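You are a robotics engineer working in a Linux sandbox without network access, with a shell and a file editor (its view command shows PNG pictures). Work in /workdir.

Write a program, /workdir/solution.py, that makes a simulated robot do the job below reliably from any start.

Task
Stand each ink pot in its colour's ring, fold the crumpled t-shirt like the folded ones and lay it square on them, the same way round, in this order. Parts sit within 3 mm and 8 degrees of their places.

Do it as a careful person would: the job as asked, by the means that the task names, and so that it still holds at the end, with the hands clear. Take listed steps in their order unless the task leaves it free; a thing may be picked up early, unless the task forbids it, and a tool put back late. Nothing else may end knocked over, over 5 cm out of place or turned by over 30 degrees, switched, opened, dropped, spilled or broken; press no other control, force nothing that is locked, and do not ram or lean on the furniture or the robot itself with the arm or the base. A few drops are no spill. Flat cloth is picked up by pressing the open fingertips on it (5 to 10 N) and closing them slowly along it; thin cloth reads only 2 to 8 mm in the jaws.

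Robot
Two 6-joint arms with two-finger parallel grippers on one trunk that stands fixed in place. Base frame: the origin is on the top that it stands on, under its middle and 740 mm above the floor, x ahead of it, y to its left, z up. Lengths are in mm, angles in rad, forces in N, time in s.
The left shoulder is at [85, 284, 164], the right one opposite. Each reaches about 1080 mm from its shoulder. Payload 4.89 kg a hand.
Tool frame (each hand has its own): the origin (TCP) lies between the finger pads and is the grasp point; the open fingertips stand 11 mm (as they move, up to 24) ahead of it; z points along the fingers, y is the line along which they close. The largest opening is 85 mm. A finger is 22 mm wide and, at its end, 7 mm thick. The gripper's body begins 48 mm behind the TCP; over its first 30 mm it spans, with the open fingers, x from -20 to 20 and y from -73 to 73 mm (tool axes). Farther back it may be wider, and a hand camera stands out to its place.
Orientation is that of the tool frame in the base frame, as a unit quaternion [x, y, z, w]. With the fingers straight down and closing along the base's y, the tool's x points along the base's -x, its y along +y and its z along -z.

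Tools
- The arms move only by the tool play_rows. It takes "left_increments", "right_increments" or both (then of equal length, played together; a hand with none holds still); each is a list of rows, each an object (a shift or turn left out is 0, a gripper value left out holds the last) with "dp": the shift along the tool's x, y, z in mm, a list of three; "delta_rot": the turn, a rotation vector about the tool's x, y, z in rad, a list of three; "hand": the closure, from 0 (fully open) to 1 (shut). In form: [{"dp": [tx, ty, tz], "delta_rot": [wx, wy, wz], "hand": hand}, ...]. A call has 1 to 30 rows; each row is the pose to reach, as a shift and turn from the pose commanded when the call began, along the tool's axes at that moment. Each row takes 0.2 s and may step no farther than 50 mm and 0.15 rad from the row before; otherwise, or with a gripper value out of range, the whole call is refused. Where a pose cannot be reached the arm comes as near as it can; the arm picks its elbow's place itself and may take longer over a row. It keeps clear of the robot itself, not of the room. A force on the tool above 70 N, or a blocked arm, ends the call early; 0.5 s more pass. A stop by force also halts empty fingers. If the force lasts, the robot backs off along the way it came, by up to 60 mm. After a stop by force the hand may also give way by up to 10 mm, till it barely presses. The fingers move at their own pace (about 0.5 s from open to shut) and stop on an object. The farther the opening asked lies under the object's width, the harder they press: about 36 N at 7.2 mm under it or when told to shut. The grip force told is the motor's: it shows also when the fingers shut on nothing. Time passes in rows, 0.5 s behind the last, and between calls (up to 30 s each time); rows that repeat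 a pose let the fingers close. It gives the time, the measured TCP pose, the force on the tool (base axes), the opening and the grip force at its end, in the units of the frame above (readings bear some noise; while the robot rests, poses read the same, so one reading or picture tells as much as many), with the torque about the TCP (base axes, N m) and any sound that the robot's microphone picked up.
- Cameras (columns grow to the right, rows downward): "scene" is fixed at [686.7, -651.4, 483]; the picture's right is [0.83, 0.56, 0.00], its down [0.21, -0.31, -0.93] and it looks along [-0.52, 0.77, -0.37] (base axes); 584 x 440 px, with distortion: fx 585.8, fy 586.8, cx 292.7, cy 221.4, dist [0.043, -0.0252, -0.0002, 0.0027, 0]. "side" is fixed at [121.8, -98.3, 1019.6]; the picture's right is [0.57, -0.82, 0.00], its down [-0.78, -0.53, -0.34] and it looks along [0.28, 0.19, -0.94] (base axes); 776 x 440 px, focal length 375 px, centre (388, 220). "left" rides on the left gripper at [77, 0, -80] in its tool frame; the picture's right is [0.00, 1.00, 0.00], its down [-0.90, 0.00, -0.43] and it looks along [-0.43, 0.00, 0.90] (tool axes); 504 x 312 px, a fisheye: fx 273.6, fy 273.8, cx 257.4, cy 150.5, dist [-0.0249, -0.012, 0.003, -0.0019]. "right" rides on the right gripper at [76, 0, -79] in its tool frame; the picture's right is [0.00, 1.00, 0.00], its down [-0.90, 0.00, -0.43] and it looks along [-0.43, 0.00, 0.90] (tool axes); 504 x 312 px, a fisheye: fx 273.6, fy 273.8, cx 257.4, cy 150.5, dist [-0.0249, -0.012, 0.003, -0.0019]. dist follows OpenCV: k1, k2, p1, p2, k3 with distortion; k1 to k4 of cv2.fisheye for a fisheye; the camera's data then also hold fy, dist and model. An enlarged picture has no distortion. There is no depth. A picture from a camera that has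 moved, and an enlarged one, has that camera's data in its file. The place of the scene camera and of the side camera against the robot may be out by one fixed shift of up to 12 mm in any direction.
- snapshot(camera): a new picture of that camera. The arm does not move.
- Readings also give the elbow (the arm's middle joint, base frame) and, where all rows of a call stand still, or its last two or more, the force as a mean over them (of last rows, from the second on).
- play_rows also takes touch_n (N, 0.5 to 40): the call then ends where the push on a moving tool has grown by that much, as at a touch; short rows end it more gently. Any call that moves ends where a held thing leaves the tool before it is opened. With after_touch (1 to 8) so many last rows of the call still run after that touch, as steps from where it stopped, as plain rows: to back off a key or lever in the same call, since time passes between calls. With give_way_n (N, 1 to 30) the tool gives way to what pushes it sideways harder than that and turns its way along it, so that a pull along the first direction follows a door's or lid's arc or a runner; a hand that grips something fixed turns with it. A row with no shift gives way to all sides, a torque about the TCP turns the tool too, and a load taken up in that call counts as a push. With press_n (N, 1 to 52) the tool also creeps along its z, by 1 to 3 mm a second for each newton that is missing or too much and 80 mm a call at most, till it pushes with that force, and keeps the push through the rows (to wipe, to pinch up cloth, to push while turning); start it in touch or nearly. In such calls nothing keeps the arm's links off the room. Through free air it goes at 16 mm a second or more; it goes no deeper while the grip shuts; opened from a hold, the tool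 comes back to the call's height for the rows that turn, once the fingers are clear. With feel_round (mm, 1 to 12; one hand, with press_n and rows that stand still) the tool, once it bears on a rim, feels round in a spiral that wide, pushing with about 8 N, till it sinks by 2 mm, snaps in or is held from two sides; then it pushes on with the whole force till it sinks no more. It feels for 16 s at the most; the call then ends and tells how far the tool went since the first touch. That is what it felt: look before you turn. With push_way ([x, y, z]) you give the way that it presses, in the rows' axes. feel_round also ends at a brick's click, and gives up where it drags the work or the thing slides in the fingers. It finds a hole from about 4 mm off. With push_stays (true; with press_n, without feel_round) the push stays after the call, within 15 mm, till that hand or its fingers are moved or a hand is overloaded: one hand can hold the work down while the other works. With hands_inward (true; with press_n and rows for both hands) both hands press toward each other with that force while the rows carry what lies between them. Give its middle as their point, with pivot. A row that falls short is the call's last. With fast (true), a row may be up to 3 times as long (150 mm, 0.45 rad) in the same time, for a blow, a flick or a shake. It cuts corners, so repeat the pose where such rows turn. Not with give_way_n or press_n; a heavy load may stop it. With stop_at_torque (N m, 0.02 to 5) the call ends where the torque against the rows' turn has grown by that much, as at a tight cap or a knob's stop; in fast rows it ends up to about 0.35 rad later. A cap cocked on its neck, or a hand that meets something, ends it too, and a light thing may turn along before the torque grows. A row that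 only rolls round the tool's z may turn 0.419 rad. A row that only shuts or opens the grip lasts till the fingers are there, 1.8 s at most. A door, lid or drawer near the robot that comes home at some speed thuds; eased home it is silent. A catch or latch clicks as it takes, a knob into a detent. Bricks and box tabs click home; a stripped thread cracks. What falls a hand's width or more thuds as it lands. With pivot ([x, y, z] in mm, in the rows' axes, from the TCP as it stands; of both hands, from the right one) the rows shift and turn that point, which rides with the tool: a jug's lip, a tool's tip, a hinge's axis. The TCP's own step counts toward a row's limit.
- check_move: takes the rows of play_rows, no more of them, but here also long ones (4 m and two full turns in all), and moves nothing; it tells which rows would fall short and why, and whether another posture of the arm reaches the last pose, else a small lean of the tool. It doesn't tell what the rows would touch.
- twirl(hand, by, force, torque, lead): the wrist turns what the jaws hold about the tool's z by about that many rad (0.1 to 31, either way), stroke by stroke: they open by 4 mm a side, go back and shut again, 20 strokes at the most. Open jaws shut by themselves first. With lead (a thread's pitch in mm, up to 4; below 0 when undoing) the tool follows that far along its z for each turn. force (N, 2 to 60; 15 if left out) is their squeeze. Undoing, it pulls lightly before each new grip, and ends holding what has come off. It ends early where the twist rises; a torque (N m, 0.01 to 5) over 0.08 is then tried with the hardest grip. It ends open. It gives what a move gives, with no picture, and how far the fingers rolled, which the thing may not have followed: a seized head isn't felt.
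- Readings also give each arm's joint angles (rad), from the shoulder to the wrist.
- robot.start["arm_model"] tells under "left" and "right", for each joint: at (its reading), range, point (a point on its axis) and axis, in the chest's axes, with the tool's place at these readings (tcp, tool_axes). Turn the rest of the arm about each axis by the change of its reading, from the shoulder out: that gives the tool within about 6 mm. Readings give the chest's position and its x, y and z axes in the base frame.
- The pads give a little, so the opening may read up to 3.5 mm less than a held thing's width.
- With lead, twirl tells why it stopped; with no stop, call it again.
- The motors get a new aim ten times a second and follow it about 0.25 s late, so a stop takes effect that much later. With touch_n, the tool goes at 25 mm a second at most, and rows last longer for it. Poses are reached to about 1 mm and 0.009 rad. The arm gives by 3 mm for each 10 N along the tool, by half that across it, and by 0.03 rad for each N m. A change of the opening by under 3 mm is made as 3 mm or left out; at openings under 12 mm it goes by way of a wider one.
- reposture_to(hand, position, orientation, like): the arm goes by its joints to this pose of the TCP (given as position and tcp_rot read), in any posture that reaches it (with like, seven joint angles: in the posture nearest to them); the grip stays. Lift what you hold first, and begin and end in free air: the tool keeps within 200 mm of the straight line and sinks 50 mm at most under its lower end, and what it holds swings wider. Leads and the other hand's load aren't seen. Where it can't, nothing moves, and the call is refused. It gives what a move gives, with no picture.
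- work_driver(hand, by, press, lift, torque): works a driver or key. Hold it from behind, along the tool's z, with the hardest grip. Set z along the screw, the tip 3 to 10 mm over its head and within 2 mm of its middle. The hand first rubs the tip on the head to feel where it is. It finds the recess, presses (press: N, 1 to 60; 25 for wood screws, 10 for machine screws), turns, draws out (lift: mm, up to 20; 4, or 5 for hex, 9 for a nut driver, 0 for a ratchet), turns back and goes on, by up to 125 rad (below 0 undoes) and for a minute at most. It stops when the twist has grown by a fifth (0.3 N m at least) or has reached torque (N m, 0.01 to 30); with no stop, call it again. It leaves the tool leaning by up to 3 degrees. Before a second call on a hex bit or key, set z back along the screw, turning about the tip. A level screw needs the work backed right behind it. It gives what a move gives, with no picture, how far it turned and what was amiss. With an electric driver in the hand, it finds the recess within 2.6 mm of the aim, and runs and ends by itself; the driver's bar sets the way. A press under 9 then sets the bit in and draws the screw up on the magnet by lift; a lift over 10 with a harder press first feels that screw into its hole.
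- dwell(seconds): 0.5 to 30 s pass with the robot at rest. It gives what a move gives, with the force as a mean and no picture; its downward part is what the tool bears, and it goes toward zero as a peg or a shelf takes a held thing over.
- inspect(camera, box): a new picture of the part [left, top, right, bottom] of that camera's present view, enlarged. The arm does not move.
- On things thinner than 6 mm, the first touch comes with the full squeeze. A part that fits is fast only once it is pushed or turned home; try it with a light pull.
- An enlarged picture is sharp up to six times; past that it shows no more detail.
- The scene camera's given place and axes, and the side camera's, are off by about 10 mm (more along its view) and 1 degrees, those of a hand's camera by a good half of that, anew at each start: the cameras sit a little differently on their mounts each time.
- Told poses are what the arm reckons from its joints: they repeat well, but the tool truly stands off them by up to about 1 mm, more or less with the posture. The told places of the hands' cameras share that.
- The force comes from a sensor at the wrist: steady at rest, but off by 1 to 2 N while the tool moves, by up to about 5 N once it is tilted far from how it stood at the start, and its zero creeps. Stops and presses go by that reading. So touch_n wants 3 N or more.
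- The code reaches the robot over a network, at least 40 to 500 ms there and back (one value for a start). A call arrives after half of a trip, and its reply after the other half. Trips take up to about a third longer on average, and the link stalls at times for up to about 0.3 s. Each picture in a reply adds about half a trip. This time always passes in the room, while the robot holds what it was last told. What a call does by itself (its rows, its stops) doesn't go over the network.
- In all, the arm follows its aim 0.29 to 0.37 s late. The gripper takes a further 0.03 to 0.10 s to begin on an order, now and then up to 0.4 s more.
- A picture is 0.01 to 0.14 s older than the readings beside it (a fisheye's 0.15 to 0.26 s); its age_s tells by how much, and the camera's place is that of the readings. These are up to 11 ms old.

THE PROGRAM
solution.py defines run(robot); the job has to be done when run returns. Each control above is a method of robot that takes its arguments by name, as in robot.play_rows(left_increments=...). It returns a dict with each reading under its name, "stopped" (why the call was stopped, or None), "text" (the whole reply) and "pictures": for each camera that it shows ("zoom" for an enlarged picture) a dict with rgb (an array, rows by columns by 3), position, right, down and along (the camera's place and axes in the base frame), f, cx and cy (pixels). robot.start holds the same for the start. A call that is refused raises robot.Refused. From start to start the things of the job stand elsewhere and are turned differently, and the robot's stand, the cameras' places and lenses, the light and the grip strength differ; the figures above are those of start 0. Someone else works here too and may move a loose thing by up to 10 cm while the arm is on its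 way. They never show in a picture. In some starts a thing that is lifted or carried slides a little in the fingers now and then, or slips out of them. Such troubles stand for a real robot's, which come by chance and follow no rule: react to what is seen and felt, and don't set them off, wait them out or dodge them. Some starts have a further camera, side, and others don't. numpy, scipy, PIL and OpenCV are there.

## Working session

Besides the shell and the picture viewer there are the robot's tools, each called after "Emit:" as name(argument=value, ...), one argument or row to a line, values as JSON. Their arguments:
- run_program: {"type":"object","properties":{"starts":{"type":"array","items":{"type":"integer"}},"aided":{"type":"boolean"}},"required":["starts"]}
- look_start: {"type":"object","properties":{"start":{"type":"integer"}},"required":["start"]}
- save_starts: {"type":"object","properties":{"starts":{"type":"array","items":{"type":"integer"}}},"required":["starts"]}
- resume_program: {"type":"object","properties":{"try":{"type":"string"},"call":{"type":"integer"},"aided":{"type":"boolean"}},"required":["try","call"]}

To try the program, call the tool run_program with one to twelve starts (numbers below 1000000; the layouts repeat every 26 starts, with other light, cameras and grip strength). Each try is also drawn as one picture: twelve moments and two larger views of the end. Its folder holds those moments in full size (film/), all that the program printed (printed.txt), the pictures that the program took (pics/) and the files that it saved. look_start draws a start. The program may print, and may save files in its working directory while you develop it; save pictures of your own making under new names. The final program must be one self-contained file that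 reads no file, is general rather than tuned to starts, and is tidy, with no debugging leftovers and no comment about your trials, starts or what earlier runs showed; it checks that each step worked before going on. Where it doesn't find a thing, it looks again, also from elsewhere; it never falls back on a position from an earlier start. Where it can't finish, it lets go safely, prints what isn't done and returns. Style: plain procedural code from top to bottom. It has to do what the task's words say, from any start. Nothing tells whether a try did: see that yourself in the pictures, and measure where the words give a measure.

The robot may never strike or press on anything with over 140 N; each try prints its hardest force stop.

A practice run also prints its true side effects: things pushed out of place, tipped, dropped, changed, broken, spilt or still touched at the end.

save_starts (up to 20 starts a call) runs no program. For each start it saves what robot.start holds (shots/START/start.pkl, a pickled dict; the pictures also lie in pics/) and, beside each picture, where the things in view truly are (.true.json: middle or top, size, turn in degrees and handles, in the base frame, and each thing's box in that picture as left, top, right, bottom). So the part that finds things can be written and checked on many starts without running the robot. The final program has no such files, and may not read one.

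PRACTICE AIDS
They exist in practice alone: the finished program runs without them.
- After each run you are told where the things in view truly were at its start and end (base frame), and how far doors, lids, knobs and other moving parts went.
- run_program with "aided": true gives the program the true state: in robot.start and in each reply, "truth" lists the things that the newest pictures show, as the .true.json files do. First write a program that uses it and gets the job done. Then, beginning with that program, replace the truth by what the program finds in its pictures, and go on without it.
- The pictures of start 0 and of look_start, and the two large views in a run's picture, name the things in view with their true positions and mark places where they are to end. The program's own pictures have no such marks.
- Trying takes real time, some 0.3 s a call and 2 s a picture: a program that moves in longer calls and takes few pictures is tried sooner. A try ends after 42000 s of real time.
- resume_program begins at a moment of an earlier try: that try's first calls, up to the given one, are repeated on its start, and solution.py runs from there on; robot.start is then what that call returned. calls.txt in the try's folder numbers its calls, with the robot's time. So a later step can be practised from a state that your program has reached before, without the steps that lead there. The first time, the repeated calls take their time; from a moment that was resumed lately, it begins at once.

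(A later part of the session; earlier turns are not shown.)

```bash
cd /workdir; cat src/25_plan.py src/30_see.py
```

```text
# ---------------------------------------------------------------- paths that leave room

ROOM = 32.                           # mm of clearance that counts as ample
TIGHT = 2.                           # and the least that will do


def tilt_to(z):
    """The shortest turn from fingers-down to fingers along z."""
    return spin(np.cross(-UP, z), np.degrees(np.arccos(np.clip(-z[2], -1, 1))))


def swing_of(hand, wrist):
    """Heading of the arm's plane, and the wrist's bearing and distance from the arm's foot."""
    bearing, radius = outward(hand, wrist), max(distance(wrist, FOOT[hand]), WRIST_SIDE + 1)
    return bearing + (1 if hand == 'left' else -1) * np.degrees(np.arcsin(WRIST_SIDE / radius)), bearing, radius


def arc(hand, a, b, bulge):
    """Closely spaced poses from a to b that go round the arm's foot, `bulge` mm wider halfway, and never wind the wrist through its stop."""
    ends = []
    for p, R in (a, b):
        swing, bearing, radius = swing_of(hand, p - TOOL * R[:, 2])
        ends.append(np.r_[bearing, radius, p[2], wrap(heading(-(tilt_to(R[:, 2]).T @ R)[:, 0]) - swing), R[:, 2]])
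    poses = []
    for t in np.linspace(0, 1, 17)[1:-1]:
        bearing, radius, z, twist, *along = ends[0] + t * (ends[1] - ends[0])
        wrist, along = at(FOOT[hand][:2] + (radius + bulge * np.sin(np.pi * t)) * direction(bearing), 0), unit(along)
        poses.append((at(wrist + TOOL * along, z), tilt_to(along) @ down(swing_of(hand, wrist)[0] + twist)))
    return poses + [b]


def spaced(poses, count=None):
    """Rows along a chain of poses, as few as the row limits allow or `count` of them."""
    cost = [max(np.linalg.norm(b[0] - a[0]) / 47, angle_between(a[1], b[1]) / 0.14, 1e-6) for a, b in zip(poses, poses[1:])]
    marks = np.r_[0, np.cumsum(cost)]
    rows = []
    for mark in np.linspace(0, marks[-1], (count or int(np.ceil(marks[-1]))) + 1)[1:]:
        k = min(np.searchsorted(marks, mark, 'right'), len(cost)) - 1
        rows.append(between(poses[k], poses[k + 1], (mark - marks[k]) / cost[k]))
    return rows


def chain_to(hand, start, goal, floor, bulge):
    """Poses from start to goal: straight up to `floor`, across, and straight down."""
    up, over = [(at(p, max(p[2], floor)), R) for p, R in (start, goal)]
    return [start, up] + arc(hand, up, over, bulge) + [goal]


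def rest_pose(hand):
    """Out of the way, on the arm's own side."""
    rests = [(at(FOOT[hand][:2] + 480 * direction(bearing), 260), down(bearing)) for bearing in np.arange(40, -40, -10) * (1 if hand == 'left' else -1)]
    return rests[np.argmax(np.minimum(arm_room(hand, *zip(*rests))[1], 2 * ROOM))]


def room_alone(hand, p, R):
    """The arm's least room at each pose while the other arm rests."""
    balls, room = arm_room(hand, p, R)
    return np.minimum(room, gap_between(balls, arm_balls(other_hand(hand), *rest_pose(other_hand(hand)))[0]))


def orders_of_travel(goals, floor):
    """Ways to reach the goals, the plainest first. Each is a list of stages: the goals of that stage, and the height to keep."""
    for height in (floor, floor + 120):
        yield [(goals, height)]
        for first in HANDS if len(goals) == 2 else ():
            yield [({hand: goals[hand]}, height) for hand in (first, other_hand(first))]
    for height in (floor, floor + 150):
        for first in HANDS:
            second = other_hand(first)
            yield [({hand: goal}, height) for hand, goal in ((first, rest_pose(first)), (second, goals.get(second)), (first, goals.get(first))) if goal]
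        yield [({hand: rest_pose(hand) for hand in HANDS}, height), (goals, height)]


def parted(poses, gap):
    """Poses of both hands, each moved by `gap` away from the other."""
    away = at(unit(unit((poses['left'][0] - poses['right'][0])[:2]) + [0, 1]), 0)
    return {hand: (poses[hand][0] + side * gap * away, poses[hand][1]) for hand, side in zip(HANDS, (1, -1))}


def ways_of_travel(goals, floor):
    """The orders of travel, then the same with wider arcs, and with the hands parting first or closing in at last."""
    for bulge in (0, 80, -60):
        yield from ((bulge, stages) for stages in orders_of_travel(goals, floor))
    for before, after in ((0, 60), (60, 0), (60, 60), (0, 120), (120, 0)) if len(goals) == 2 else ():
        first = [(parted({hand: pose(hand) for hand in HANDS}, before), floor)] * bool(before)
        yield from ((0, first + stages + [(goals, 0)] * bool(after)) for stages in orders_of_travel(parted(goals, after), floor))


def plan_travel(goals, floor, wanted):
    best = -1e9, None
    for bulge, stages in ways_of_travel(goals, floor):
        where, paths = {hand: pose(hand) for hand in HANDS}, {hand: [] for hand in HANDS}
        for targets, height in stages:
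            chains = {hand: chain_to(hand, where[hand], goal, height, bulge) for hand, goal in targets.items()}
            count = max(len(spaced(chain)) for chain in chains.values())
            for hand in HANDS:
                paths[hand] += spaced(chains[hand], count) if hand in chains else [where[hand]] * count
            where.update(targets)
        paths = {hand: paths[hand] for hand in HANDS if any(hand in targets for targets, _ in stages)}
        room = room_along(paths)
        if room > best[0] + 3:
            best = room, paths
        if room >= min(wanted, room_along({hand: path[:1] + path[-1:] for hand, path in paths.items()}) - 3):
            break
    log('   travel room', best[0]); best[0] < 5 and why_room(best[1])  # DEV
    if best[0] < min(TIGHT, room_along({hand: [pose(hand)] for hand in goals}) - 5):
        raise GiveUp('the arms have no room to get where they have to')
    return best[1]


def travel(goals, floor=120., openings=None):
    """Bring the hands to their goals (hand -> pose) through free air. Returns None, or why the call was stopped."""
    for attempt in range(3):
        paths = plan_travel(goals, floor + 40 * attempt, ROOM * (1 + attempt))
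        count = len(next(iter(paths.values())))
        late = {hand: [None] * min(2, count - 1) + [gap] * count for hand, gap in (openings or {}).items()}
        why = play(paths, late)
        if why is None or STATE['reading']['stopped']:
            return why
        if attempt == 1:
            play(plan_travel({hand: rest_pose(hand) for hand in HANDS}, floor, ROOM))
    raise GiveUp('the arms cannot get where they have to')


def travel_alone(hand, goal, floor=120., opening=None):
    """One hand goes to its goal while the other makes way."""
    return travel({hand: goal, other_hand(hand): rest_pose(other_hand(hand))}, floor, None if opening is None else {hand: opening})


def tip_pose(tip, R):
    """The pose at which the lowest edge of the shut fingertips is as high as `tip`, and their middle is over it."""
    return np.asarray(tip, float) - TIP * R[..., 2] + UP * 11 * abs(R[..., 2, :1]), R


TILTS = np.array([(pitch, roll) for roll in (0, 15, -15, 30, -30, 45, -45) for pitch in (0, 10, -10, 20, -20, 32, -32, 45, -45, 58, -58)])
TILTED = np.array([down(0, *tilt) for tilt in TILTS])


def crowding(room):
    return np.maximum(ROOM - room, 0) ** 2 / 4


def leanings(hand, track, turn, keep):
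    """For each waypoint the likeliest tilts of this hand: their costs, numbers, positions, rotations and arm balls."""
    frames = []
    for n, (x, y, z, closing) in enumerate(track):
        # On the table both fingertips must touch, and near it an opening finger must not dig in.
        count = 9 if n == 0 else 55 if n == len(track) - 1 or z < 20 else len(TILTS)
        p, R = tip_pose([x, y, z], spin(UP, closing + turn) @ TILTED[:count])
        balls, room = arm_room(hand, p, R)
        if n in (0, len(track) - 1):
            room = np.minimum(room, arm_room(hand, p + 80 * UP, R)[1] + 10)       # the hand comes and goes from above
        cost = np.hypot(*TILTS[:count].T) ** 2 / (50 if n == 0 else 150 if n == len(track) - 1 else 600) + crowding(room)
        cost += 2 * abs(abs(turn) - 90) * (n == 0)
        best = np.argsort(cost)[:keep]
        if room.max() < TIGHT - 5:
            return None
        frames.append((cost[best], best, p[best], R[best], balls[best, SHOULDER_BALLS:]))
    return frames


def least_cost(frames):
    return sum(frame_[0][0] for frame_ in frames)


def ways_to_follow(hand, track, keep):
    """The leanings for either way round of the hand; where both are cramped, also for pinches that are a little askew."""
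    ways = []
    for turns in ((90, -90), (70, 110, -70, -110)):
        if min(map(least_cost, ways), default=1e9) > 70:
            ways += filter(None, (leanings(hand, track, turn, keep) for turn in turns))
    return sorted(ways, key=least_cost)[:3]


def lean_together(first, second):
    """The smoothest run of tilts for both hands that keeps the arms apart: its cost, and each hand's poses."""
    totals = []
    for n, (a, b) in enumerate(zip(first, second)):
        total = a[0][:, None] + b[0][None] + crowding(gap_between(a[4][:, None], b[4][None]))
        if n:
            total = total + ((totals[-1][:, None] + change(first, n)[:, :, None]).min(0)[:, :, None] + change(second, n)).min(1)
        totals.append(total)
    picks = [np.unravel_index(totals[-1].argmin(), totals[-1].shape)]
    for n in range(len(totals) - 1, 0, -1):
        before = totals[n - 1] + change(first, n)[:, picks[0][0], None] + change(second, n)[None, :, picks[0][1]]
        picks.insert(0, np.unravel_index(before.argmin(), before.shape))
    return totals[-1].min(), [[(f[2][pick[k]], f[3][pick[k]]) for f, pick in zip(frames, picks)] for k, frames in enumerate((first, second))]


def change(frames, n):
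    """Cost of going from each tilt at the waypoint before n to each tilt at n."""
    length = np.linalg.norm(frames[n][2].mean(0) - frames[n - 1][2].mean(0))
    return ((TILTS[frames[n - 1][1]][:, None] - TILTS[frames[n][1]][None]) ** 2).sum(2) / (30 + length)


def crossed(spots):
    """Whether the arms would have to reach across each other, which they cannot do from apart."""
    return all(side * wrap(outward(hand, spots[hand]) - outward(hand, spots[other_hand(hand)])) < 0 for hand, side in zip(HANDS, (1, -1)))


def room_of(plan):
    return room_along(rows_through(plan, {hand: poses[0] for hand, poses in plan.items()}, 30))


def plan_grips(tracks, keep=24, limit=1e9):
    """Which hand follows which of two tracks, and how it leans on the way. A track's waypoints are x, y, z of the fingertips and the
    heading along which the fingers close; the first is where they pinch. Returns a cost and hand -> poses, or None."""
    best = limit, None
    for hands in (HANDS, HANDS[::-1]):
        if any(crossed({hand: track[n] for hand, track in zip(hands, tracks)}) for n in (0, -1)):
            continue
        options = []
        for hand, track in zip(hands, tracks):
            options.append(ways_to_follow(hand, track, keep) if all(options) else [])
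        for first in options[0]:
            for second in options[1]:
                if least_cost(first + second) < best[0]:
                    cost, poses = lean_together(first, second)
                    plan = dict(zip(hands, poses))
                    cost += 2 * crowding(room_of(plan)) if cost < best[0] else 0
                    if cost < best[0]:
                        best = cost, plan
    return best


# ---------------------------------------------------------------- pictures

def project(picture, points):
    """Pixels (column, row) at which these points show."""
    d = np.asarray(points, float) - picture['position']
    x, y, z = d @ picture['right'], d @ picture['down'], d @ picture['along']
    if picture.get('model') == 'fisheye':
        k, r = picture['dist'], np.hypot(x, y) + 1e-9
        t = np.minimum(np.arctan2(r, z), 1.35)
        scale = t * (1 + k[0] * t ** 2 + k[1] * t ** 4 + k[2] * t ** 6 + k[3] * t ** 8) / r
    else:
        scale = 1 / np.maximum(z, 1.)
    return np.stack([picture['cx'] + picture['f'] * x * scale, picture['cy'] + picture.get('fy', picture['f']) * y * scale], -1)


def rays(picture, pixels):
    pixels = np.asarray(pixels, float)
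    x = (pixels[..., 0] - picture['cx']) / picture['f']
    y = (pixels[..., 1] - picture['cy']) / picture.get('fy', picture['f'])
    z = np.ones_like(x)
    if picture.get('model') == 'fisheye':
        k, r = picture['dist'], np.hypot(x, y) + 1e-9
        t = r
        for _ in range(8):
            t = r / (1 + k[0] * t ** 2 + k[1] * t ** 4 + k[2] * t ** 6 + k[3] * t ** 8)
        x, y, z = x * np.sin(t) / r, y * np.sin(t) / r, np.cos(t)
    d = x[..., None] * picture['right'] + y[..., None] * picture['down'] + z[..., None] * picture['along']
    return d / np.linalg.norm(d, axis=-1, keepdims=True)


def on_plane(picture, pixels, z):
    d = rays(picture, pixels)
    return picture['position'] + d * (z - picture['position'][2]) / np.minimum(d[..., 2:], -1e-3)


def mounted(picture, mount):
    """The picture with its camera where it truly sits: `mount` is its shift (mm) and turn (degrees) in the tool's axes."""
    R, told = picture['tool'][1], picture['told']
    turn = R @ Rotation.from_rotvec(np.radians(mount[3:])).as_matrix() @ R.T
    return dict(picture, position=told[0] + R @ mount[:3], right=turn @ told[1], down=turn @ told[2], along=turn @ told[3])


def take(hand, box=None):
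    """A picture of that hand's camera (enlarged, with a box), with a mask of what the robot leaves clear in it."""
    robot = STATE['robot']
    reply = robot.snapshot(camera=hand) if box is None else robot.inspect(camera=hand, box=box)
    STATE['reading'] = {**STATE['reading'], **reply}
    picture = reply['pictures'][hand if box is None else 'zoom']
    told = [np.array(picture[key], float) for key in ('position', 'right', 'down', 'along')]
    picture = mounted(dict(picture, told=told, tool=pose(hand), hand=hand), STATE['mount'][hand])
    picture['clear'] = finger_mask(picture, width(hand)) & arm_mask(picture)
    note_picture(picture, reply)  # DEV
    return picture


def arm_mask(picture):
    height, breadth = picture['rgb'].shape[:2]
    d = rays(picture, np.dstack(np.meshgrid(np.arange(1, breadth, 3), np.arange(1, height, 3))))
    balls = np.vstack([TRUNK_BALLS + [0, 0, 0, 15]] + [arm_balls(hand, *pose(hand))[0][0, :16 if hand == picture['hand'] else None] for hand in HANDS])
    toward = balls[:, :3] - picture['position']
    hidden = (d @ toward.T > np.sqrt(np.maximum((toward ** 2).sum(1) - (balls[:, 3] + 10) ** 2, 0))).any(2)
    return cv2.resize((~hidden).astype(np.uint8), (breadth, height), interpolation=cv2.INTER_NEAREST)


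def finger_mask(picture, opening):
    p, R = picture['tool']
    half, tip = opening / 2, TIP - 13 * (opening / OPENING) ** 2
    clear = np.ones(picture['rgb'].shape[:2], np.uint8)
    for side in (1, -1):
        corners = [(x, side * y, z) for x in (-14, 14) for y, z in ((half - 3, tip + 3), (half + 13, tip + 3), (half + 26, -28), (half - 3, -28))]
        links = [(x, side * y, z) for x in (-22, 22) for y, z in ((half + 30, tip - 38), (half - 5, tip - 42), (0, -55), (0, -85), (80, -85))]
        for part in (corners, links):
            pixels = np.clip(project(picture, p + np.array(part) @ R.T), -5000, 5000)
            cv2.fillConvexPoly(clear, cv2.convexHull(pixels.astype(np.int32)), 0)
    return clear


def viewpoint(hand, target, yaw, height, lead=0.):
    """A pose whose camera sees `target` from this far, from as straight above as the arm allows, and what it costs.
    The picture's lower edge is toward `yaw`; the target shows `lead` degrees above its middle."""
    slants = np.array([0, 10, -10, 20, -20, 30, 40, 50, 60])
    sights = np.array([at(np.sin(slant) * direction(outward(hand, target)), -np.cos(slant)) for slant in np.radians(slants)])
    R = np.array([tilt_to(sight) for sight in sights]) @ down(yaw, lead - 25.5)
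    p = at(target, 0) - height * sights - R @ [77., 0., -80.]
    cost = abs(slants) + crowding(room_alone(hand, p, R) - 10)
    return cost.min(), (p[cost.argmin()], R[cost.argmin()])


def plan_view(picture, F, us, vs, z):
    """The picture laid onto the level z (rows along u, columns along v), and where it holds anything."""
    pixels = project(picture, place(F, us[:, None], vs[None], z)).astype(np.float32)
    rgb = cv2.remap(picture['rgb'], pixels[..., 0], pixels[..., 1], cv2.INTER_LINEAR).astype(np.float32)
    return rgb, cv2.remap(picture['clear'], pixels[..., 0], pixels[..., 1], cv2.INTER_NEAREST) > 0


def tints(rgb, blur=1.):
    """Log ratios of red and of blue to green, and the log brightness."""
    logs = np.log(cv2.GaussianBlur(np.asarray(rgb, np.float32), (0, 0), blur) + 6)
    return np.dstack([logs[..., 0] - logs[..., 1], logs[..., 2] - logs[..., 1]]), logs.mean(2)


def commonest(tint):
    counts, a, b = np.histogram2d(tint[:, 0], tint[:, 1], 100, [[-1, 1], [-1, 1]])
    i, j = np.unravel_index(ndimage.gaussian_filter(counts, 1.5).argmax(), counts.shape)
    return np.array([a[i], b[j]]) + 0.01


def disc(radius):
    return cv2.getStructuringElement(cv2.MORPH_ELLIPSE, (2 * int(radius) + 1,) * 2)


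def opened(mask, radius):
    return cv2.morphologyEx(mask.astype(np.uint8), cv2.MORPH_OPEN, disc(radius)) > 0


def closed(mask, radius):
    return cv2.morphologyEx(mask.astype(np.uint8), cv2.MORPH_CLOSE, disc(radius)) > 0


def bare_mask(tint, seen):
    """Where the green top shows."""
    green = -tint.mean(2)
    likely = seen & (tint[..., 0] < 0.05) & (green > 0.06)
    usual = np.median(green[likely]) if likely.any() else 1.
    return seen & (tint[..., 0] < 0.08) & (green > usual / 2) & (green < usual + 0.16)


def cloth_mask(rgb, seen, step):
    """Pale cloth on the green top; doubtful pixels go to the side that no sharp edge parts them from. step: mm a pixel."""
    tint, light = tints(rgb, max(1.5 / step, 0.6))
    green = seen & (tint[..., 0] < -0.12) & (light > 3)
    if not green.any():
        return green
    table, floor = commonest(tint[green]), np.median(light[green])
    pale = seen & (np.linalg.norm(tint - table, axis=2) > 0.14) & (np.abs(tint - [0.04, -0.07]).max(2) < 0.16) & (light > floor - 0.1)
    if not pale.any():
        return pale
    cloth = np.median(tint[pale], 0)
    along = (tint - table) @ (cloth - table) / np.sum((cloth - table) ** 2)
    apart = np.linalg.norm(tint - cloth, axis=2)
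    marks = np.zeros(seen.shape, np.int32)
    marks[opened((along < 0.4) & (np.linalg.norm(tint - table, axis=2) < apart), 4 / step) | opened(apart > 0.25, 11 / step)
          | opened(light < floor - 0.7, 5 / step) | ~seen] = 1
    marks[opened(seen & (along > 0.85) & (apart < 0.12) & (light > floor - 0.25), 4 / step)] = 2
    flooded = cv2.watershed((255 * np.sqrt(cv2.GaussianBlur(rgb, (0, 0), max(1 / step, 0.5)) / 255)).astype(np.uint8), marks)
    mask = (flooded == 2) | ((flooded < 0) & (along > 0.6) & seen)
    return opened(ndimage.binary_fill_holes(closed(mask, 3 / step)), 4 / step)


def fit_round(picture, guess, circles, reach):
    """Where an upright round thing stands, from the colour steps along its outline. circles: (radius, z) of its top rim and,
    for a cylinder, of its foot. Looks within `reach` of the guess. Returns the place and the share of the outline that agrees."""
    top, step = circles[0][1], 0.5
    offsets = np.arange(-60 - reach, 60 + reach, step)
    rgb, seen = plan_view(picture, frame(guess, 0), offsets, offsets, top)
    image = np.sqrt(cv2.GaussianBlur(rgb, (0, 0), 1.2))
    normals = direction(np.arange(0, 360, 6))
    eye = picture['position']

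    def outline(middle):
        rims = np.array([eye[:2] + (middle + radius * normals - eye[:2]) * (eye[2] - top) / (eye[2] - z) for radius, z in circles])
        return rims[(rims * normals).sum(2).argmax(0), np.arange(len(normals))]

    def steps(points, apart):
        cells = [((points + side * apart * normals - guess[:2] - offsets[0]) / step).astype(np.float32) for side in (1, -1)]
        a, b = [cv2.remap(image, c[..., 1], c[..., 0], cv2.INTER_LINEAR) for c in cells]
        return np.linalg.norm(a - b, axis=-1) * np.minimum(*[cv2.remap(seen.astype(np.uint8), c[..., 1], c[..., 0], cv2.INTER_NEAREST) for c in cells])

    shifts = place(BASE, *np.meshgrid(*[np.arange(-reach, reach + 0.1, 1.)] * 2))[..., :2].reshape(-1, 2)
    middle = guess[:2] + shifts[np.minimum(steps(outline(guess[:2]) + shifts[:, None], 2.3), 4.).mean(1).argmax()]
    out = np.arange(-3, 3.01, 0.25)
    for _ in range(3):
        profile = steps(outline(middle) + out[:, None, None] * normals, 1.)
        peak = np.maximum(profile - 0.7 * profile.max(0), 0) + 1e-9
        edge, weight = out @ peak / peak.sum(0), np.clip(profile.max(0) - 0.4, 0, 1)
        fit = optimize.least_squares(lambda q: np.r_[weight * (normals @ q[:2] + q[2] - edge), 0.3 * q], np.zeros(3), loss='cauchy', f_scale=0.4).x
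        middle = middle + fit[:2]
    log('   round', middle, 'grow', fit[2] * 10, 'share', 100 * np.mean((abs(edge - fit[2]) < 1) & (weight > 0.3)))  # DEV
    return middle, np.mean((abs(edge - fit[2]) < 1) & (weight > 0.3)) * (1 - max(abs(fit[2]) - 1.5, 0) / 4)
```

```bash
cd /workdir; cat src/40_room.py src/50_pots.py
```

```text
# ---------------------------------------------------------------- the table and what is on it

BASE = frame((0, 0), 0)
CELL = 4.
MAP_X, MAP_Y = np.arange(-400, 1400, CELL), np.arange(-1000, 1200, CELL)
MAP = place(BASE, MAP_X[:, None], MAP_Y[None])[..., :2]
RACK_HALF = np.array([140., 32.])


def overview(pictures):
    """A map from several pictures: where the bare top shows, what was seen at all, and how much redder than blue it is."""
    bare, warmth, nearest = np.zeros(MAP.shape[:2], bool), np.zeros(MAP.shape[:2]), np.full(MAP.shape[:2], 1000.)
    for picture in pictures:
        rgb, seen = plan_view(picture, BASE, MAP_X, MAP_Y, 5.)
        tint, _ = tints(rgb, 0.8)
        away = np.linalg.norm(MAP - picture['position'][:2], axis=2)
        better = ndimage.binary_erosion(seen, iterations=3) & (away < nearest)
        bare[better], warmth[better], nearest[better] = bare_mask(tint, seen)[better], (tint[..., 0] - tint[..., 1])[better], away[better]
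    return bare, nearest < 1000, warmth


def find_edges(bare, seen, warmth):
    """The top's straight edges as (outward normal, distance from the origin), and those of them at which a wall rises."""
    labels, count = ndimage.label(opened(bare, 3))
    top = np.isin(labels, 1 + np.nonzero(np.bincount(labels.ravel())[1:] * CELL ** 2 > 250 ** 2)[0])
    if not top.any():
        return [], []
    outer = MAP[top & ~ndimage.binary_erosion(top)]
    rim = MAP[top & ndimage.binary_dilation(seen & ~top) & ndimage.binary_erosion(seen, iterations=5)]
    normals = direction(np.arange(0, 360, 0.5))
    limits = np.percentile(outer @ normals.T, 99, axis=0)
    support = (abs(rim @ normals.T - limits) < 10).sum(0).reshape(4, -1)
    best = support.sum(0).argmax()
    edges, walls = [], []
    for k in np.nonzero(support[:, best] * CELL > 200)[0] * support.shape[1] + best:
        along = rim @ normals[k]
        edges.append((normals[k], np.median(along[abs(along - limits[k]) < 14])))
        beyond = seen & (abs(MAP @ normals[k] - edges[-1][1] - 90) < 60)
        if not beyond.any() or np.median(warmth[beyond]) < 0.35:
            walls.append(edges[-1])
    return edges, walls


def on_table(points):
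    """How far these points are inside the top's edges."""
    points = np.asarray(points)[..., :2]
    return np.min([limit - points @ normal for normal, limit in STATE['edges']] + [np.full(points.shape[:-1], 1000.)], axis=0)


def find_rack(things, bare):
    """The frame of the long block that has bare top along both of its sides."""
    offsets = place(BASE, *np.meshgrid(*[np.arange(-44, 45) * CELL] * 2, indexing='ij'))
    best = 0.45, None
    for angle in range(0, 180, 4):
        q = local(frame((0, 0), angle), offsets)
        parts = [(things, (abs(q) < RACK_HALF - 6).all(2))] + [(bare, (abs(q - [0, side * 52]) < [RACK_HALF[0], 8]).all(2)) for side in (1, -1)]
        shares = np.array([cv2.filter2D(mask.astype(np.float32), -1, (part / part.sum()).astype(np.float32)) for mask, part in parts])
        score = shares[0] * np.minimum(shares[1:].min(0) + 0.2, 1)
        if score.max() > best[0]:
            best = score.max(), frame(MAP.reshape(-1, 2)[score.argmax()], angle)
    log('rack', best)  # DEV
    return best[1]


def find_garments(things, seen):
    """The large patches on the top, the squarest first: middle, and whether all of it was in view."""
    labels, count = ndimage.label(opened(things, 6))
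    patches = []
    for k in range(1, count + 1):
        points = MAP[labels == k]
        if len(points) * CELL ** 2 > 110 ** 2:
            border = ndimage.binary_dilation(labels == k, iterations=3) & (labels != k)
            fill = len(points) * CELL ** 2 / np.prod(np.add(cv2.minAreaRect(points.astype(np.float32))[1], CELL))
            patches.append((-fill, *points.mean(0), seen[border].mean() > 0.9, len(points) * CELL ** 2 / 100))
    log('patches', patches)  # DEV
    return [(np.array([x, y]), whole) for _, x, y, whole, _ in sorted(patches)]


def read_overview(pictures):
    """Note the edges and walls; returns the rack's frame and the garments."""
    bare, seen, warmth = overview(pictures)
    STATE['edges'], walls = find_edges(bare, seen, warmth)
    STATE['walls'] = STATE['walls'][:1] + walls
    things = seen & ~bare & (on_table(MAP) > 12)
    rack = find_rack(ndimage.binary_fill_holes(closed(things, 3)), bare)
    if rack is not None:
        things &= outside(MAP, rack, RACK_HALF) > 15
    return rack, find_garments(things, seen)


def survey():
    """Look the top over, from further places while something is missing. Returns the pictures, the rack, the heap and the pile."""
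    tag('survey')  # DEV
    views = {hand: viewpoint(hand, target, 0, 590)[1] for hand, target in (('left', (370, 400)), ('right', (340, -180)))}
    travel(views)
    pictures = [take(hand) for hand in HANDS]
    further = [(800, 550), (650, 50), (250, 650), (350, -550)]
    for attempt in range(7):
        rack, garments = read_overview(pictures)
        log('edges', [(heading(n), d) for n, d in STATE['edges']], 'walls', [(heading(n), d) for n, d in STATE['walls']])  # DEV
        cut = [middle for middle, whole in garments if not whole and attempt < 3]
        if rack is not None and len(garments) == 2 and not cut:
            return pictures, rack, garments[1][0], garments[0][0]
        if not cut and not further:
            break
        target = cut[attempt % len(cut)] if cut else further.pop(0)
        cost, view, hand = min(((*viewpoint(hand, target, outward(hand, target), 560, 8), hand) for hand in HANDS), key=lambda o: o[0])
        if cost < 100:
            travel_alone(hand, view)
            pictures.append(take(hand))
    raise GiveUp('the rack, the t-shirt or the pile was not found')


# ---------------------------------------------------------------- the rack and the ink pots

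RINGS, PITCH, RING, RACK_TOP = 5, 54., 24., 19.
POT_TOP, CAP, POT_RADIUS, SEAT = 49., 15.3, 16., 5.       # SEAT: how much higher a pot stands in its ring
POT_OPENING, GRIP_HEIGHT, CARRY_HEIGHT, LOOK_HEIGHT = 48., 42., 112., 125.
PALE, VIVID = 0.3, 0.55              # strengths of colour: wood passes for a pale orange, but not for a vivid one


def ring_places(rack):
    return place(rack, PITCH * (np.arange(RINGS) - (RINGS - 1) / 2), 0)[:, :2]


def find_rings(picture, rack, reach):
    """Ring number -> middle, for the rings that show well near where they are thought to be."""
    fits = [fit_round(picture, ring, [(RING, RACK_TOP)], reach) for ring in ring_places(rack)]
    return {k: middle for k, (middle, share) in enumerate(fits) if share > 0.6}


def rack_through(rings, rack):
    """The rack's frame that best fits these rings; one ring only shifts it."""
    found, expected = np.array(list(rings.values())), ring_places(rack)[list(rings)]
    turn = 0. if len(rings) < 2 else wrap(heading(np.polyfit(list(rings), found, 1)[0]) - rack[2])
    return frame(found.mean(0) + spin(UP, turn)[:2, :2] @ (rack[:2] - expected.mean(0)), rack[2] + turn)


def calibrate(hand, sights, anchors):
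    """Find how the hand's camera sits on its mount from pictures of the rings. sights: (picture, ring number -> middle);
    anchors: where the other hand found the rings. Returns the rings."""
    seen = [(picture, list(rings), project(picture, [at(middle, RACK_TOP) for middle in rings.values()])) for picture, rings in sights]
    known = sorted({k for _, numbers, _ in seen for k in numbers})

    def spots(mount):
        return [dict(zip(numbers, on_plane(mounted(picture, mount), pixels, RACK_TOP)[:, :2])) for picture, numbers, pixels in seen]

    def middles(views):
        return {k: np.mean([view[k] for view in views if k in view], 0) for k in known}

    def misses(mount):
        views = spots(mount)
        mean = middles(views)
        return np.concatenate([view[k] - mean[k] for view in views for k in view] + [0.2 * (mean[k] - anchors[k]) for k in mean if k in anchors]
                              + [0.4 * mount / [5, 5, 5, 0.6, 0.6, 0.6]])

    fit = optimize.least_squares(misses, STATE['mount'][hand], loss='soft_l1', f_scale=0.7)
    log('mount', hand, fit.x[:3], fit.x[3:] * 10, 'rms x10', 10 * np.std(fit.fun[:-6]), [len(numbers) for _, numbers, _ in seen])  # DEV
    STATE['mount'][hand] = fit.x
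    return middles(spots(fit.x))


def study_rack(hand, rack, anchors):
    """Look at the rings from three sides, which places them and shows how the camera sits. Returns the rings and the pictures."""
    tag('rack' + hand[0])  # DEV
    sights = []
    for turn, ranges in ((0, (400, 500, 600)), (70, (220, 320, 450, 580)), (-70, (220, 320, 450, 580)), (35, (300, 450)), (-35, (300, 450))):
        views = [viewpoint(hand, rack, outward(hand, rack) + turn, away, 12) for away in ranges]
        views = [view for cost, view in views if cost < 90]
        if len(sights) == 3 or not views:
            continue
        travel_alone(hand, views[0], opening=OPENING)
        picture = take(hand)
        rings = find_rings(picture, rack, 18)
        if len(rings) > 2:
            sights.append((picture, rings))
            rack = rack if anchors else rack_through(rings, rack)
    if len(sights) < (1 if anchors else 2):
        return {}, []
    return calibrate(hand, sights, anchors), [mounted(picture, STATE['mount'][hand]) for picture, _ in sights]


def hues(picture, rgb):
    """The colours in part of a picture, as steps away from grey. Also tells what is darker than the top."""
    all_tints, all_lights = tints(picture['rgb'])
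    bare = bare_mask(all_tints, picture['clear'] > 0)
    bare = bare if bare.any() else ~bare
    tint, light = tints(rgb, 0.7)
    return tint - np.median(all_tints[bare], 0) - [0.2, 0.1], light < np.median(all_lights[bare]) - 0.25


def ring_colour(pictures, ring):
    """The ring's hue as a unit vector, or zeros for black. Glare pales a colour, but leaves it bright."""
    offsets = np.arange(-30., 31)
    band = abs(np.hypot(offsets[:, None], offsets) - (RING - 3)) < 1
    views = [(picture, *plan_view(picture, frame(ring, 0), offsets, offsets, RACK_TOP)) for picture in pictures]
    samples = np.vstack([np.c_[hues(picture, rgb)[0][band & seen], rgb[band & seen].max(1)] for picture, rgb, seen in views] + [np.zeros(3)])
    colour = samples[:, :2].mean(0)
    return unit(colour) * (np.linalg.norm(colour) > 0.5 or np.median(samples[:, 2]) > 180)


def coloured(picture, colour, middle, offsets, z, vivid):
    """Where the picture, laid onto the level z about `middle`, shows this colour, and where it shows anything."""
    rgb, seen = plan_view(picture, frame(middle, 0), offsets, offsets, z)
    hue, dark = hues(picture, rgb)
    strength = np.linalg.norm(hue, axis=2)
    return seen & ((hue @ colour > 0.91 * strength) & (strength > vivid) if colour.any() else dark & (strength < 0.16)), seen


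def on_rack(points):
    return outside(points, STATE['rack'], RACK_HALF) < 8


def find_pot(picture, colour, near, reach, fallen=False):
    """Where a pot of this colour stands within `reach` of a place, or None: on the table, or `fallen` onto the rack."""
    level = 12. * fallen
    offsets = np.arange(-reach - 20., reach + 20, 2)
    grid = place(frame(near, 0), offsets[:, None], offsets[None])[..., :2]
    possible = (on_rack(grid) == fallen) & (on_table(grid) > -10) & (np.linalg.norm(grid, axis=2) > 60)
    best = 0.2 if fallen else 0.58, None
    for vivid in (VIVID, PALE) if colour.any() and not fallen else (VIVID,):
        like = coloured(picture, colour, near, offsets, POT_TOP + level, vivid)[0]
        labels, _ = ndimage.label(possible & (cv2.filter2D(like.astype(np.float32), -1, disc(6) / disc(6).sum()) > 0.8))
        for k in 1 + np.argsort(-np.bincount(labels.ravel())[1:])[:5]:
            # The cap is the end of the patch that lies farthest from the camera, or lies just beyond it where glare has bleached it.
            patch = grid[labels == k]
            away = np.linalg.norm(patch - picture['position'][:2], axis=1)
            end = patch[away > away.max() - 10].mean(0)
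            for beyond in (0, 24):
                guess = end + beyond * unit(end - picture['position'][:2])
                middle, agreed = fit_round(picture, guess, [(CAP, POT_TOP + level), (POT_RADIUS, level)], 9)
                if agreed - beyond / 480 > best[0] and on_rack(middle) == fallen:
                    best = agreed, middle
                if best[0] > 0.9:
                    return best[1]
        if best[0] > 0.75:
            break
    return best[1]


def stands_in_ring(picture, colour, ring):
    """Whether a cap of this colour shows over the ring, in a picture taken from the side."""
    offsets = np.arange(-24., 25)
    shows = []
    for vivid in (VIVID, PALE):
        like, seen = coloured(picture, colour, ring, offsets, POT_TOP + SEAT, vivid)
        cap = seen & (np.hypot(offsets[:, None], offsets) < CAP - 3)
        shows.append(cap.sum() > 100 and like[cap].mean() > 0.55)
        log('  in ring?', 100 * like[cap].sum() / max(cap.sum(), 1))  # DEV
    return shows[0] or shows[1] and fit_round(picture, ring, [(CAP, POT_TOP + SEAT)], 3)[1] > 0.7


def over_ring(ring, R):
    """The pose from which the camera sees the ring past the pot in the hand."""
    return at(ring - 85 * max(R[2, 0], 0) * unit(R[:2, 0]), LOOK_HEIGHT + 10), R


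def plan_pot(pot, ring, neighbours, hands):
    """The cost, the hand, and its rotations at the pot and at the ring, that leave most room to the fingers and the arm.
    There is no rotation at the ring for a pot that is first stood on a free spot: one that is hard to get at, or may lean."""
    options = []
    yaws = np.arange(0, 360, 10)
    at_ring = STATE['rack'][2] + np.array([0, 20, -20, 40, -40, 180, 160, 200, 140, 220])
    for hand in hands:
        for pitch in (0, 18, -18, -32, -45, -56):
            costs = []
            for spot, turns in ((pot, yaws), (ring, at_ring)):
                R = np.array([down(yaw, pitch) for yaw in turns])
                stops = [[at(spot, z)] * len(R) for z in (GRIP_HEIGHT, LOOK_HEIGHT)] + [[over_ring(ring, r)[0] for r in R]] * (spot is ring)
                room = np.min([room_alone(hand, np.array(p), R) for p in stops], axis=0)
                costs.append(crowding(room) + abs(wrap(turns - outward(hand, spot))) ** 2 / 1500 + abs(pitch) + 12 * (hand != hands[0]))
            for n, yaw in enumerate(yaws):
                fingers = [frame(pot + side * (POT_OPENING / 2 + 7) * direction(yaw + 90), yaw) for side in (1, -1)]
                gap = min((outside(neighbours[:, :2], F, [11 + abs(pitch) / 3, 7]) - neighbours[:, 2]).min() for F in fingers)
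                costs[0][n] += max(18 - gap, 0) ** 2 / 3
            total = costs[0][:, None] + costs[1] + abs(wrap(yaws[:, None] - at_ring)) / 20 + abs(wrap(2 * (at_ring - at_ring[0]))) / 10
            i, j = np.unravel_index(total.argmin(), total.shape)
            options.append((costs[0].min() + 200, hand, down(yaws[costs[0].argmin()], pitch), None))
            if not on_rack(pot):
                options.append((total.min(), hand, down(yaws[i], pitch), down(at_ring[j], pitch)))
    log('pot plan', [(o[0], o[1][0], np.degrees(np.arcsin(o[2][2, 0])), o[3] is not None) for o in sorted(options, key=lambda o: o[0])[:3]])  # DEV
    return min(options, key=lambda option: option[0])


def neighbours_of(k, pots, heap):
    """What the fingers must keep off near pot k, as x, y and radius."""
    others = [at(pot, POT_RADIUS) for n, pot in pots.items() if n != k and pot is not None]
    if on_rack(pots[k]):
        rack = [at(ring, POT_RADIUS) for ring in ring_places(STATE['rack']) if distance(ring, pots[k]) > RING]
    else:
        rack = place(STATE['rack'], *np.meshgrid(np.arange(-130, 131, 20), (-22, 22)), 4.).reshape(-1, 3)
    return np.vstack([rack, np.c_[heap, np.full(len(heap), 4.)]] + others)


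def search_pots(hands, colours, pots):
    """Look about the rack, from place after place, till the pots whose places are not known are found."""
    tag('search')  # DEV
    for u, v in ((0, 0), (0, 170), (0, -170), (-170, 100), (170, 100), (-170, -100), (170, -100)):
        if all(pot is not None for pot in pots.values()):
            return
        target = place(STATE['rack'], u, v)
        cost, view, hand = min(((*viewpoint(hand, target, outward(hand, target), 400, 12), hand) for hand in hands), key=lambda o: o[0])
        if cost < 90:
            travel_alone(hand, view, opening=OPENING)
            picture = take(hand)
            for fallen in (False, True):
                pots.update({k: find_pot(picture, colours[k], target, 350, fallen) for k in pots if pots[k] is None})


def pick_pot(k, hands, colours, pots, heap):
    """Close in on pot k, looking again on the way, and grip it. Returns the hand and its rotation for the ring, or None."""
    tag('pot')  # DEV
    cost, hand, R, R_ring = plan_pot(pots[k], ring_places(STATE['rack'])[k], neighbours_of(k, pots, heap), hands)
    if cost > 500:
        raise GiveUp('an ink pot is out of reach')
    fallen = bool(on_rack(pots[k]))
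    grip = GRIP_HEIGHT + 10 * fallen
    opening = POT_OPENING + 14 * fallen
    travel_alone(hand, (at(pots[k], LOOK_HEIGHT + 20 * fallen), R), CARRY_HEIGHT, opening)
    for height in (grip + 40 + 10 * fallen, grip):
        picture, expected = take(hand), pots[k]
        picture['clear'] = finger_mask(picture, width(hand))           # this close, the pot is in front of the rest of the robot
        pots[k] = find_pot(picture, colours[k], expected, 130, fallen)
        log('pot', k, pots[k], 'truth', dev_pot(pots[k]))  # DEV
        if pots[k] is None or distance(pots[k], expected) > 15:
            move({hand: [(at(pose(hand)[0], LOOK_HEIGHT), R)]})
            return None
        over, there = (at(pots[k], pose(hand)[0][2]), R), (at(pots[k], height), R)
        why = move({hand: [over, there, there]}, 30) if height > grip else move({hand: [over, there]}, 14, touch_n=6)
        if why:
            break
    if not why:
        jaws([hand], 0)
    if why or abs(width(hand) - 2 * POT_RADIUS) > 3.5 + 5 * fallen:
        leave_pot(hand)
        return None
    return hand, R_ring


def holds_pot(hand):
    return width(hand) > POT_RADIUS


def leave_pot(hand):
    p, R = pose(hand)
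    move({hand: [(p, R), (at(p, max(p[2], LOOK_HEIGHT)), R)]}, openings={hand: max(POT_OPENING, width(hand))})


def load(hand):
    """The force (N) and the torque (N mm) on the tool."""
    return np.array([STATE['reading'][hand + '_force'], 1000 * np.array(STATE['reading'][hand + '_torque'])])


def lower_into(hand, aim, R):
    """Lower the held pot till it bears. Where that is on the rim, step away from the side that bears it. Returns whether it went in."""
    seated, free, lift = GRIP_HEIGHT + SEAT, load(hand), 0
    for _ in range(8):
        move({hand: [(at(aim, pose(hand)[0][2] + lift), R), (at(aim, seated - 8), R)]}, 14, touch_n=6)
        p = pose(hand)[0]
        if not holds_pot(hand) or not 8 < p[2] - seated < 26:
            return holds_pot(hand) and p[2] - seated <= 8
        play({hand: [(p - 4 * UP, R)] * 3})
        force, torque = load(hand) - free
        log('   bears', force, torque, 'at', (np.cross(UP, torque) - GRIP_HEIGHT * force)[:2] / max(force[2], 1))  # DEV
        lift = 7 * (force[2] > 3)                                      # a pot that no longer bears has slid past the rim
        aim = aim - 1.3 * unit((np.cross(UP, torque) - GRIP_HEIGHT * force)[:2]) if lift else pose(hand)[0][:2]
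    return False


def seat_pot(hand, k, colour, R):
    """Carry the held pot to ring k and lower it in. Returns whether it went in; the fingers stay shut."""
    tag('ring')  # DEV
    for _ in range(3):
        ring = ring_places(STATE['rack'])[k]
        travel_alone(hand, over_ring(ring, R), CARRY_HEIGHT)
        if not holds_pot(hand):
            return False
        picture = take(hand)
        ring, agreed = fit_round(picture, ring, [(RING, RACK_TOP)], 6)
        log('ring', k, ring, 'expected', ring_places(STATE['rack'])[k], 'colour off x10', 10 * np.linalg.norm(ring_colour([picture], ring) - colour))  # DEV
        if agreed > 0.5 and np.linalg.norm(ring_colour([picture], ring) - colour) < 0.7:
            STATE['rack'] = rack_through({k: ring}, STATE['rack'])
            ring = ring + dev_offset(k)  # DEV
            return holds_pot(hand) and lower_into(hand, ring, R)
        refind_rack(hand)
    return False


def refind_rack(hand):
    """The rack is not where it was: find it from higher up."""
    tag('rack')  # DEV
    old = STATE['rack']
    travel_alone(hand, viewpoint(hand, old, outward(hand, old), 420, 15)[1], CARRY_HEIGHT)
    picture = take(hand)
    bare, seen, _ = overview([picture])
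    rack = find_rack(ndimage.binary_fill_holes(closed(seen & ~bare & (on_table(MAP) > 12), 3)), bare)
    for guess in [old] if rack is None else [frame(rack, old[2] + wrap(2 * (rack[2] - old[2])) / 2), old]:
        rings = find_rings(picture, guess, 16)
        if rings:
            STATE['rack'] = rack_through(rings, guess)
            return


def put_pot_down(hand, neighbours):
    """Stand the held pot on a free spot beside the rack. Returns the spot."""
    p, R = pose(hand)
    spots = place(STATE['rack'], *np.meshgrid(np.arange(-200, 201, 25), (-150, -120, -90, 90, 120, 150)), CARRY_HEIGHT).reshape(-1, 3)
    gaps = (np.linalg.norm(spots[:, None, :2] - neighbours[:, :2], axis=2) - neighbours[:, 2]).min(1)
    room = np.min([room_alone(hand, spots, np.tile(R, (len(spots), 1, 1))), gaps - 30, on_table(spots) - 40], axis=0)
    spot = spots[np.argmin(crowding(room) + np.linalg.norm(spots - p, axis=1) / 10)]
    travel_alone(hand, (spot, R), CARRY_HEIGHT)
    if holds_pot(hand):
        move({hand: [(at(spot, GRIP_HEIGHT - 14), R)]}, 14, touch_n=5)
    return spot[:2]


def check_pots(hands, colours):
    """The numbers of the rings in which the right pot is seen to stand."""
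    tag('check')  # DEV
    standing = set()
    for side in (1, -1):
        target = place(STATE['rack'], 0, side * 200)
        cost, view, hand = min(((*viewpoint(hand, target, STATE['rack'][2] + turn, 360, 9), hand) for hand in hands for turn in (0, 180)), key=lambda o: o[0])
        if cost < 90 and len(standing) < RINGS:
            travel_alone(hand, view, opening=OPENING)
            picture = take(hand)
            standing |= {k for k, ring in enumerate(ring_places(STATE['rack'])) if stands_in_ring(picture, colours[k], ring)}
    return standing


def move_pots(hands, colours, pots, heap):
    """Bring these pots (ring number -> place, or None) to their rings."""
    tried = []
    for _ in range(3 * len(pots) + 3):
        search_pots(hands, colours, pots)
        found = {k: pot for k, pot in pots.items() if pot is not None}
        if not found:
            return
        k = max(found, key=lambda k: 400 * on_rack(pots[k]) - 200 * (tried.count(k) // 2)
                + min([distance(pots[k], pots[n]) for n in found if n != k] + [200]))
        tried.append(k)
        standing = [pots.get(n, ring) for n, ring in enumerate(ring_places(STATE['rack'])) if n != k]
        STATE['blocks'] = [(STATE['rack'], RACK_HALF, RACK_TOP)] + [(frame(pot, 0), 12., POT_TOP + SEAT) for pot in standing if pot is not None]
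        grip = pick_pot(k, hands, colours, pots, heap)
        if grip is None:
            continue
        hand, R = grip
        if R is not None and seat_pot(hand, k, colours[k], R):
            del pots[k]
        else:
            spot = put_pot_down(hand, neighbours_of(k, pots, heap)) if holds_pot(hand) else None
            pots[k] = spot if holds_pot(hand) else None
        leave_pot(hand)


def stand_pots(pictures, rack, heap):
    """Stand each pot in the ring of its colour."""
    hands, anchors, close = [], {}, []
    for hand in sorted(HANDS, key=lambda hand: distance(rack, FOOT[hand])):
        rings, views = study_rack(hand, rack, anchors)
        if rings and not anchors:
            anchors, rack = rings, rack_through(rings, rack)
        hands, close = hands + [hand] * (len(views) > 1), close + views
    if not anchors:
        raise GiveUp('the rings of the rack were not found')
    STATE['rack'] = rack
    colours = [ring_colour(close, ring) for ring in ring_places(rack)]
    pots = dict.fromkeys(range(RINGS))
    for picture in close + [mounted(picture, STATE['mount'][picture['hand']]) for picture in pictures]:
        pots.update({k: find_pot(picture, colours[k], rack, 400) for k in pots if pots[k] is None})
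    log('colours x10', [10 * c for c in colours], 'pots', pots)  # DEV
    if dev_skip('pots'): return  # DEV
    for _ in range(2):
        move_pots(hands, colours, pots, heap)
        pots = dict.fromkeys(set(range(RINGS)) - check_pots(hands, colours))
        if not pots:
            return
    raise GiveUp(f'{len(pots)} of the ink pots could not be stood in their rings')
```

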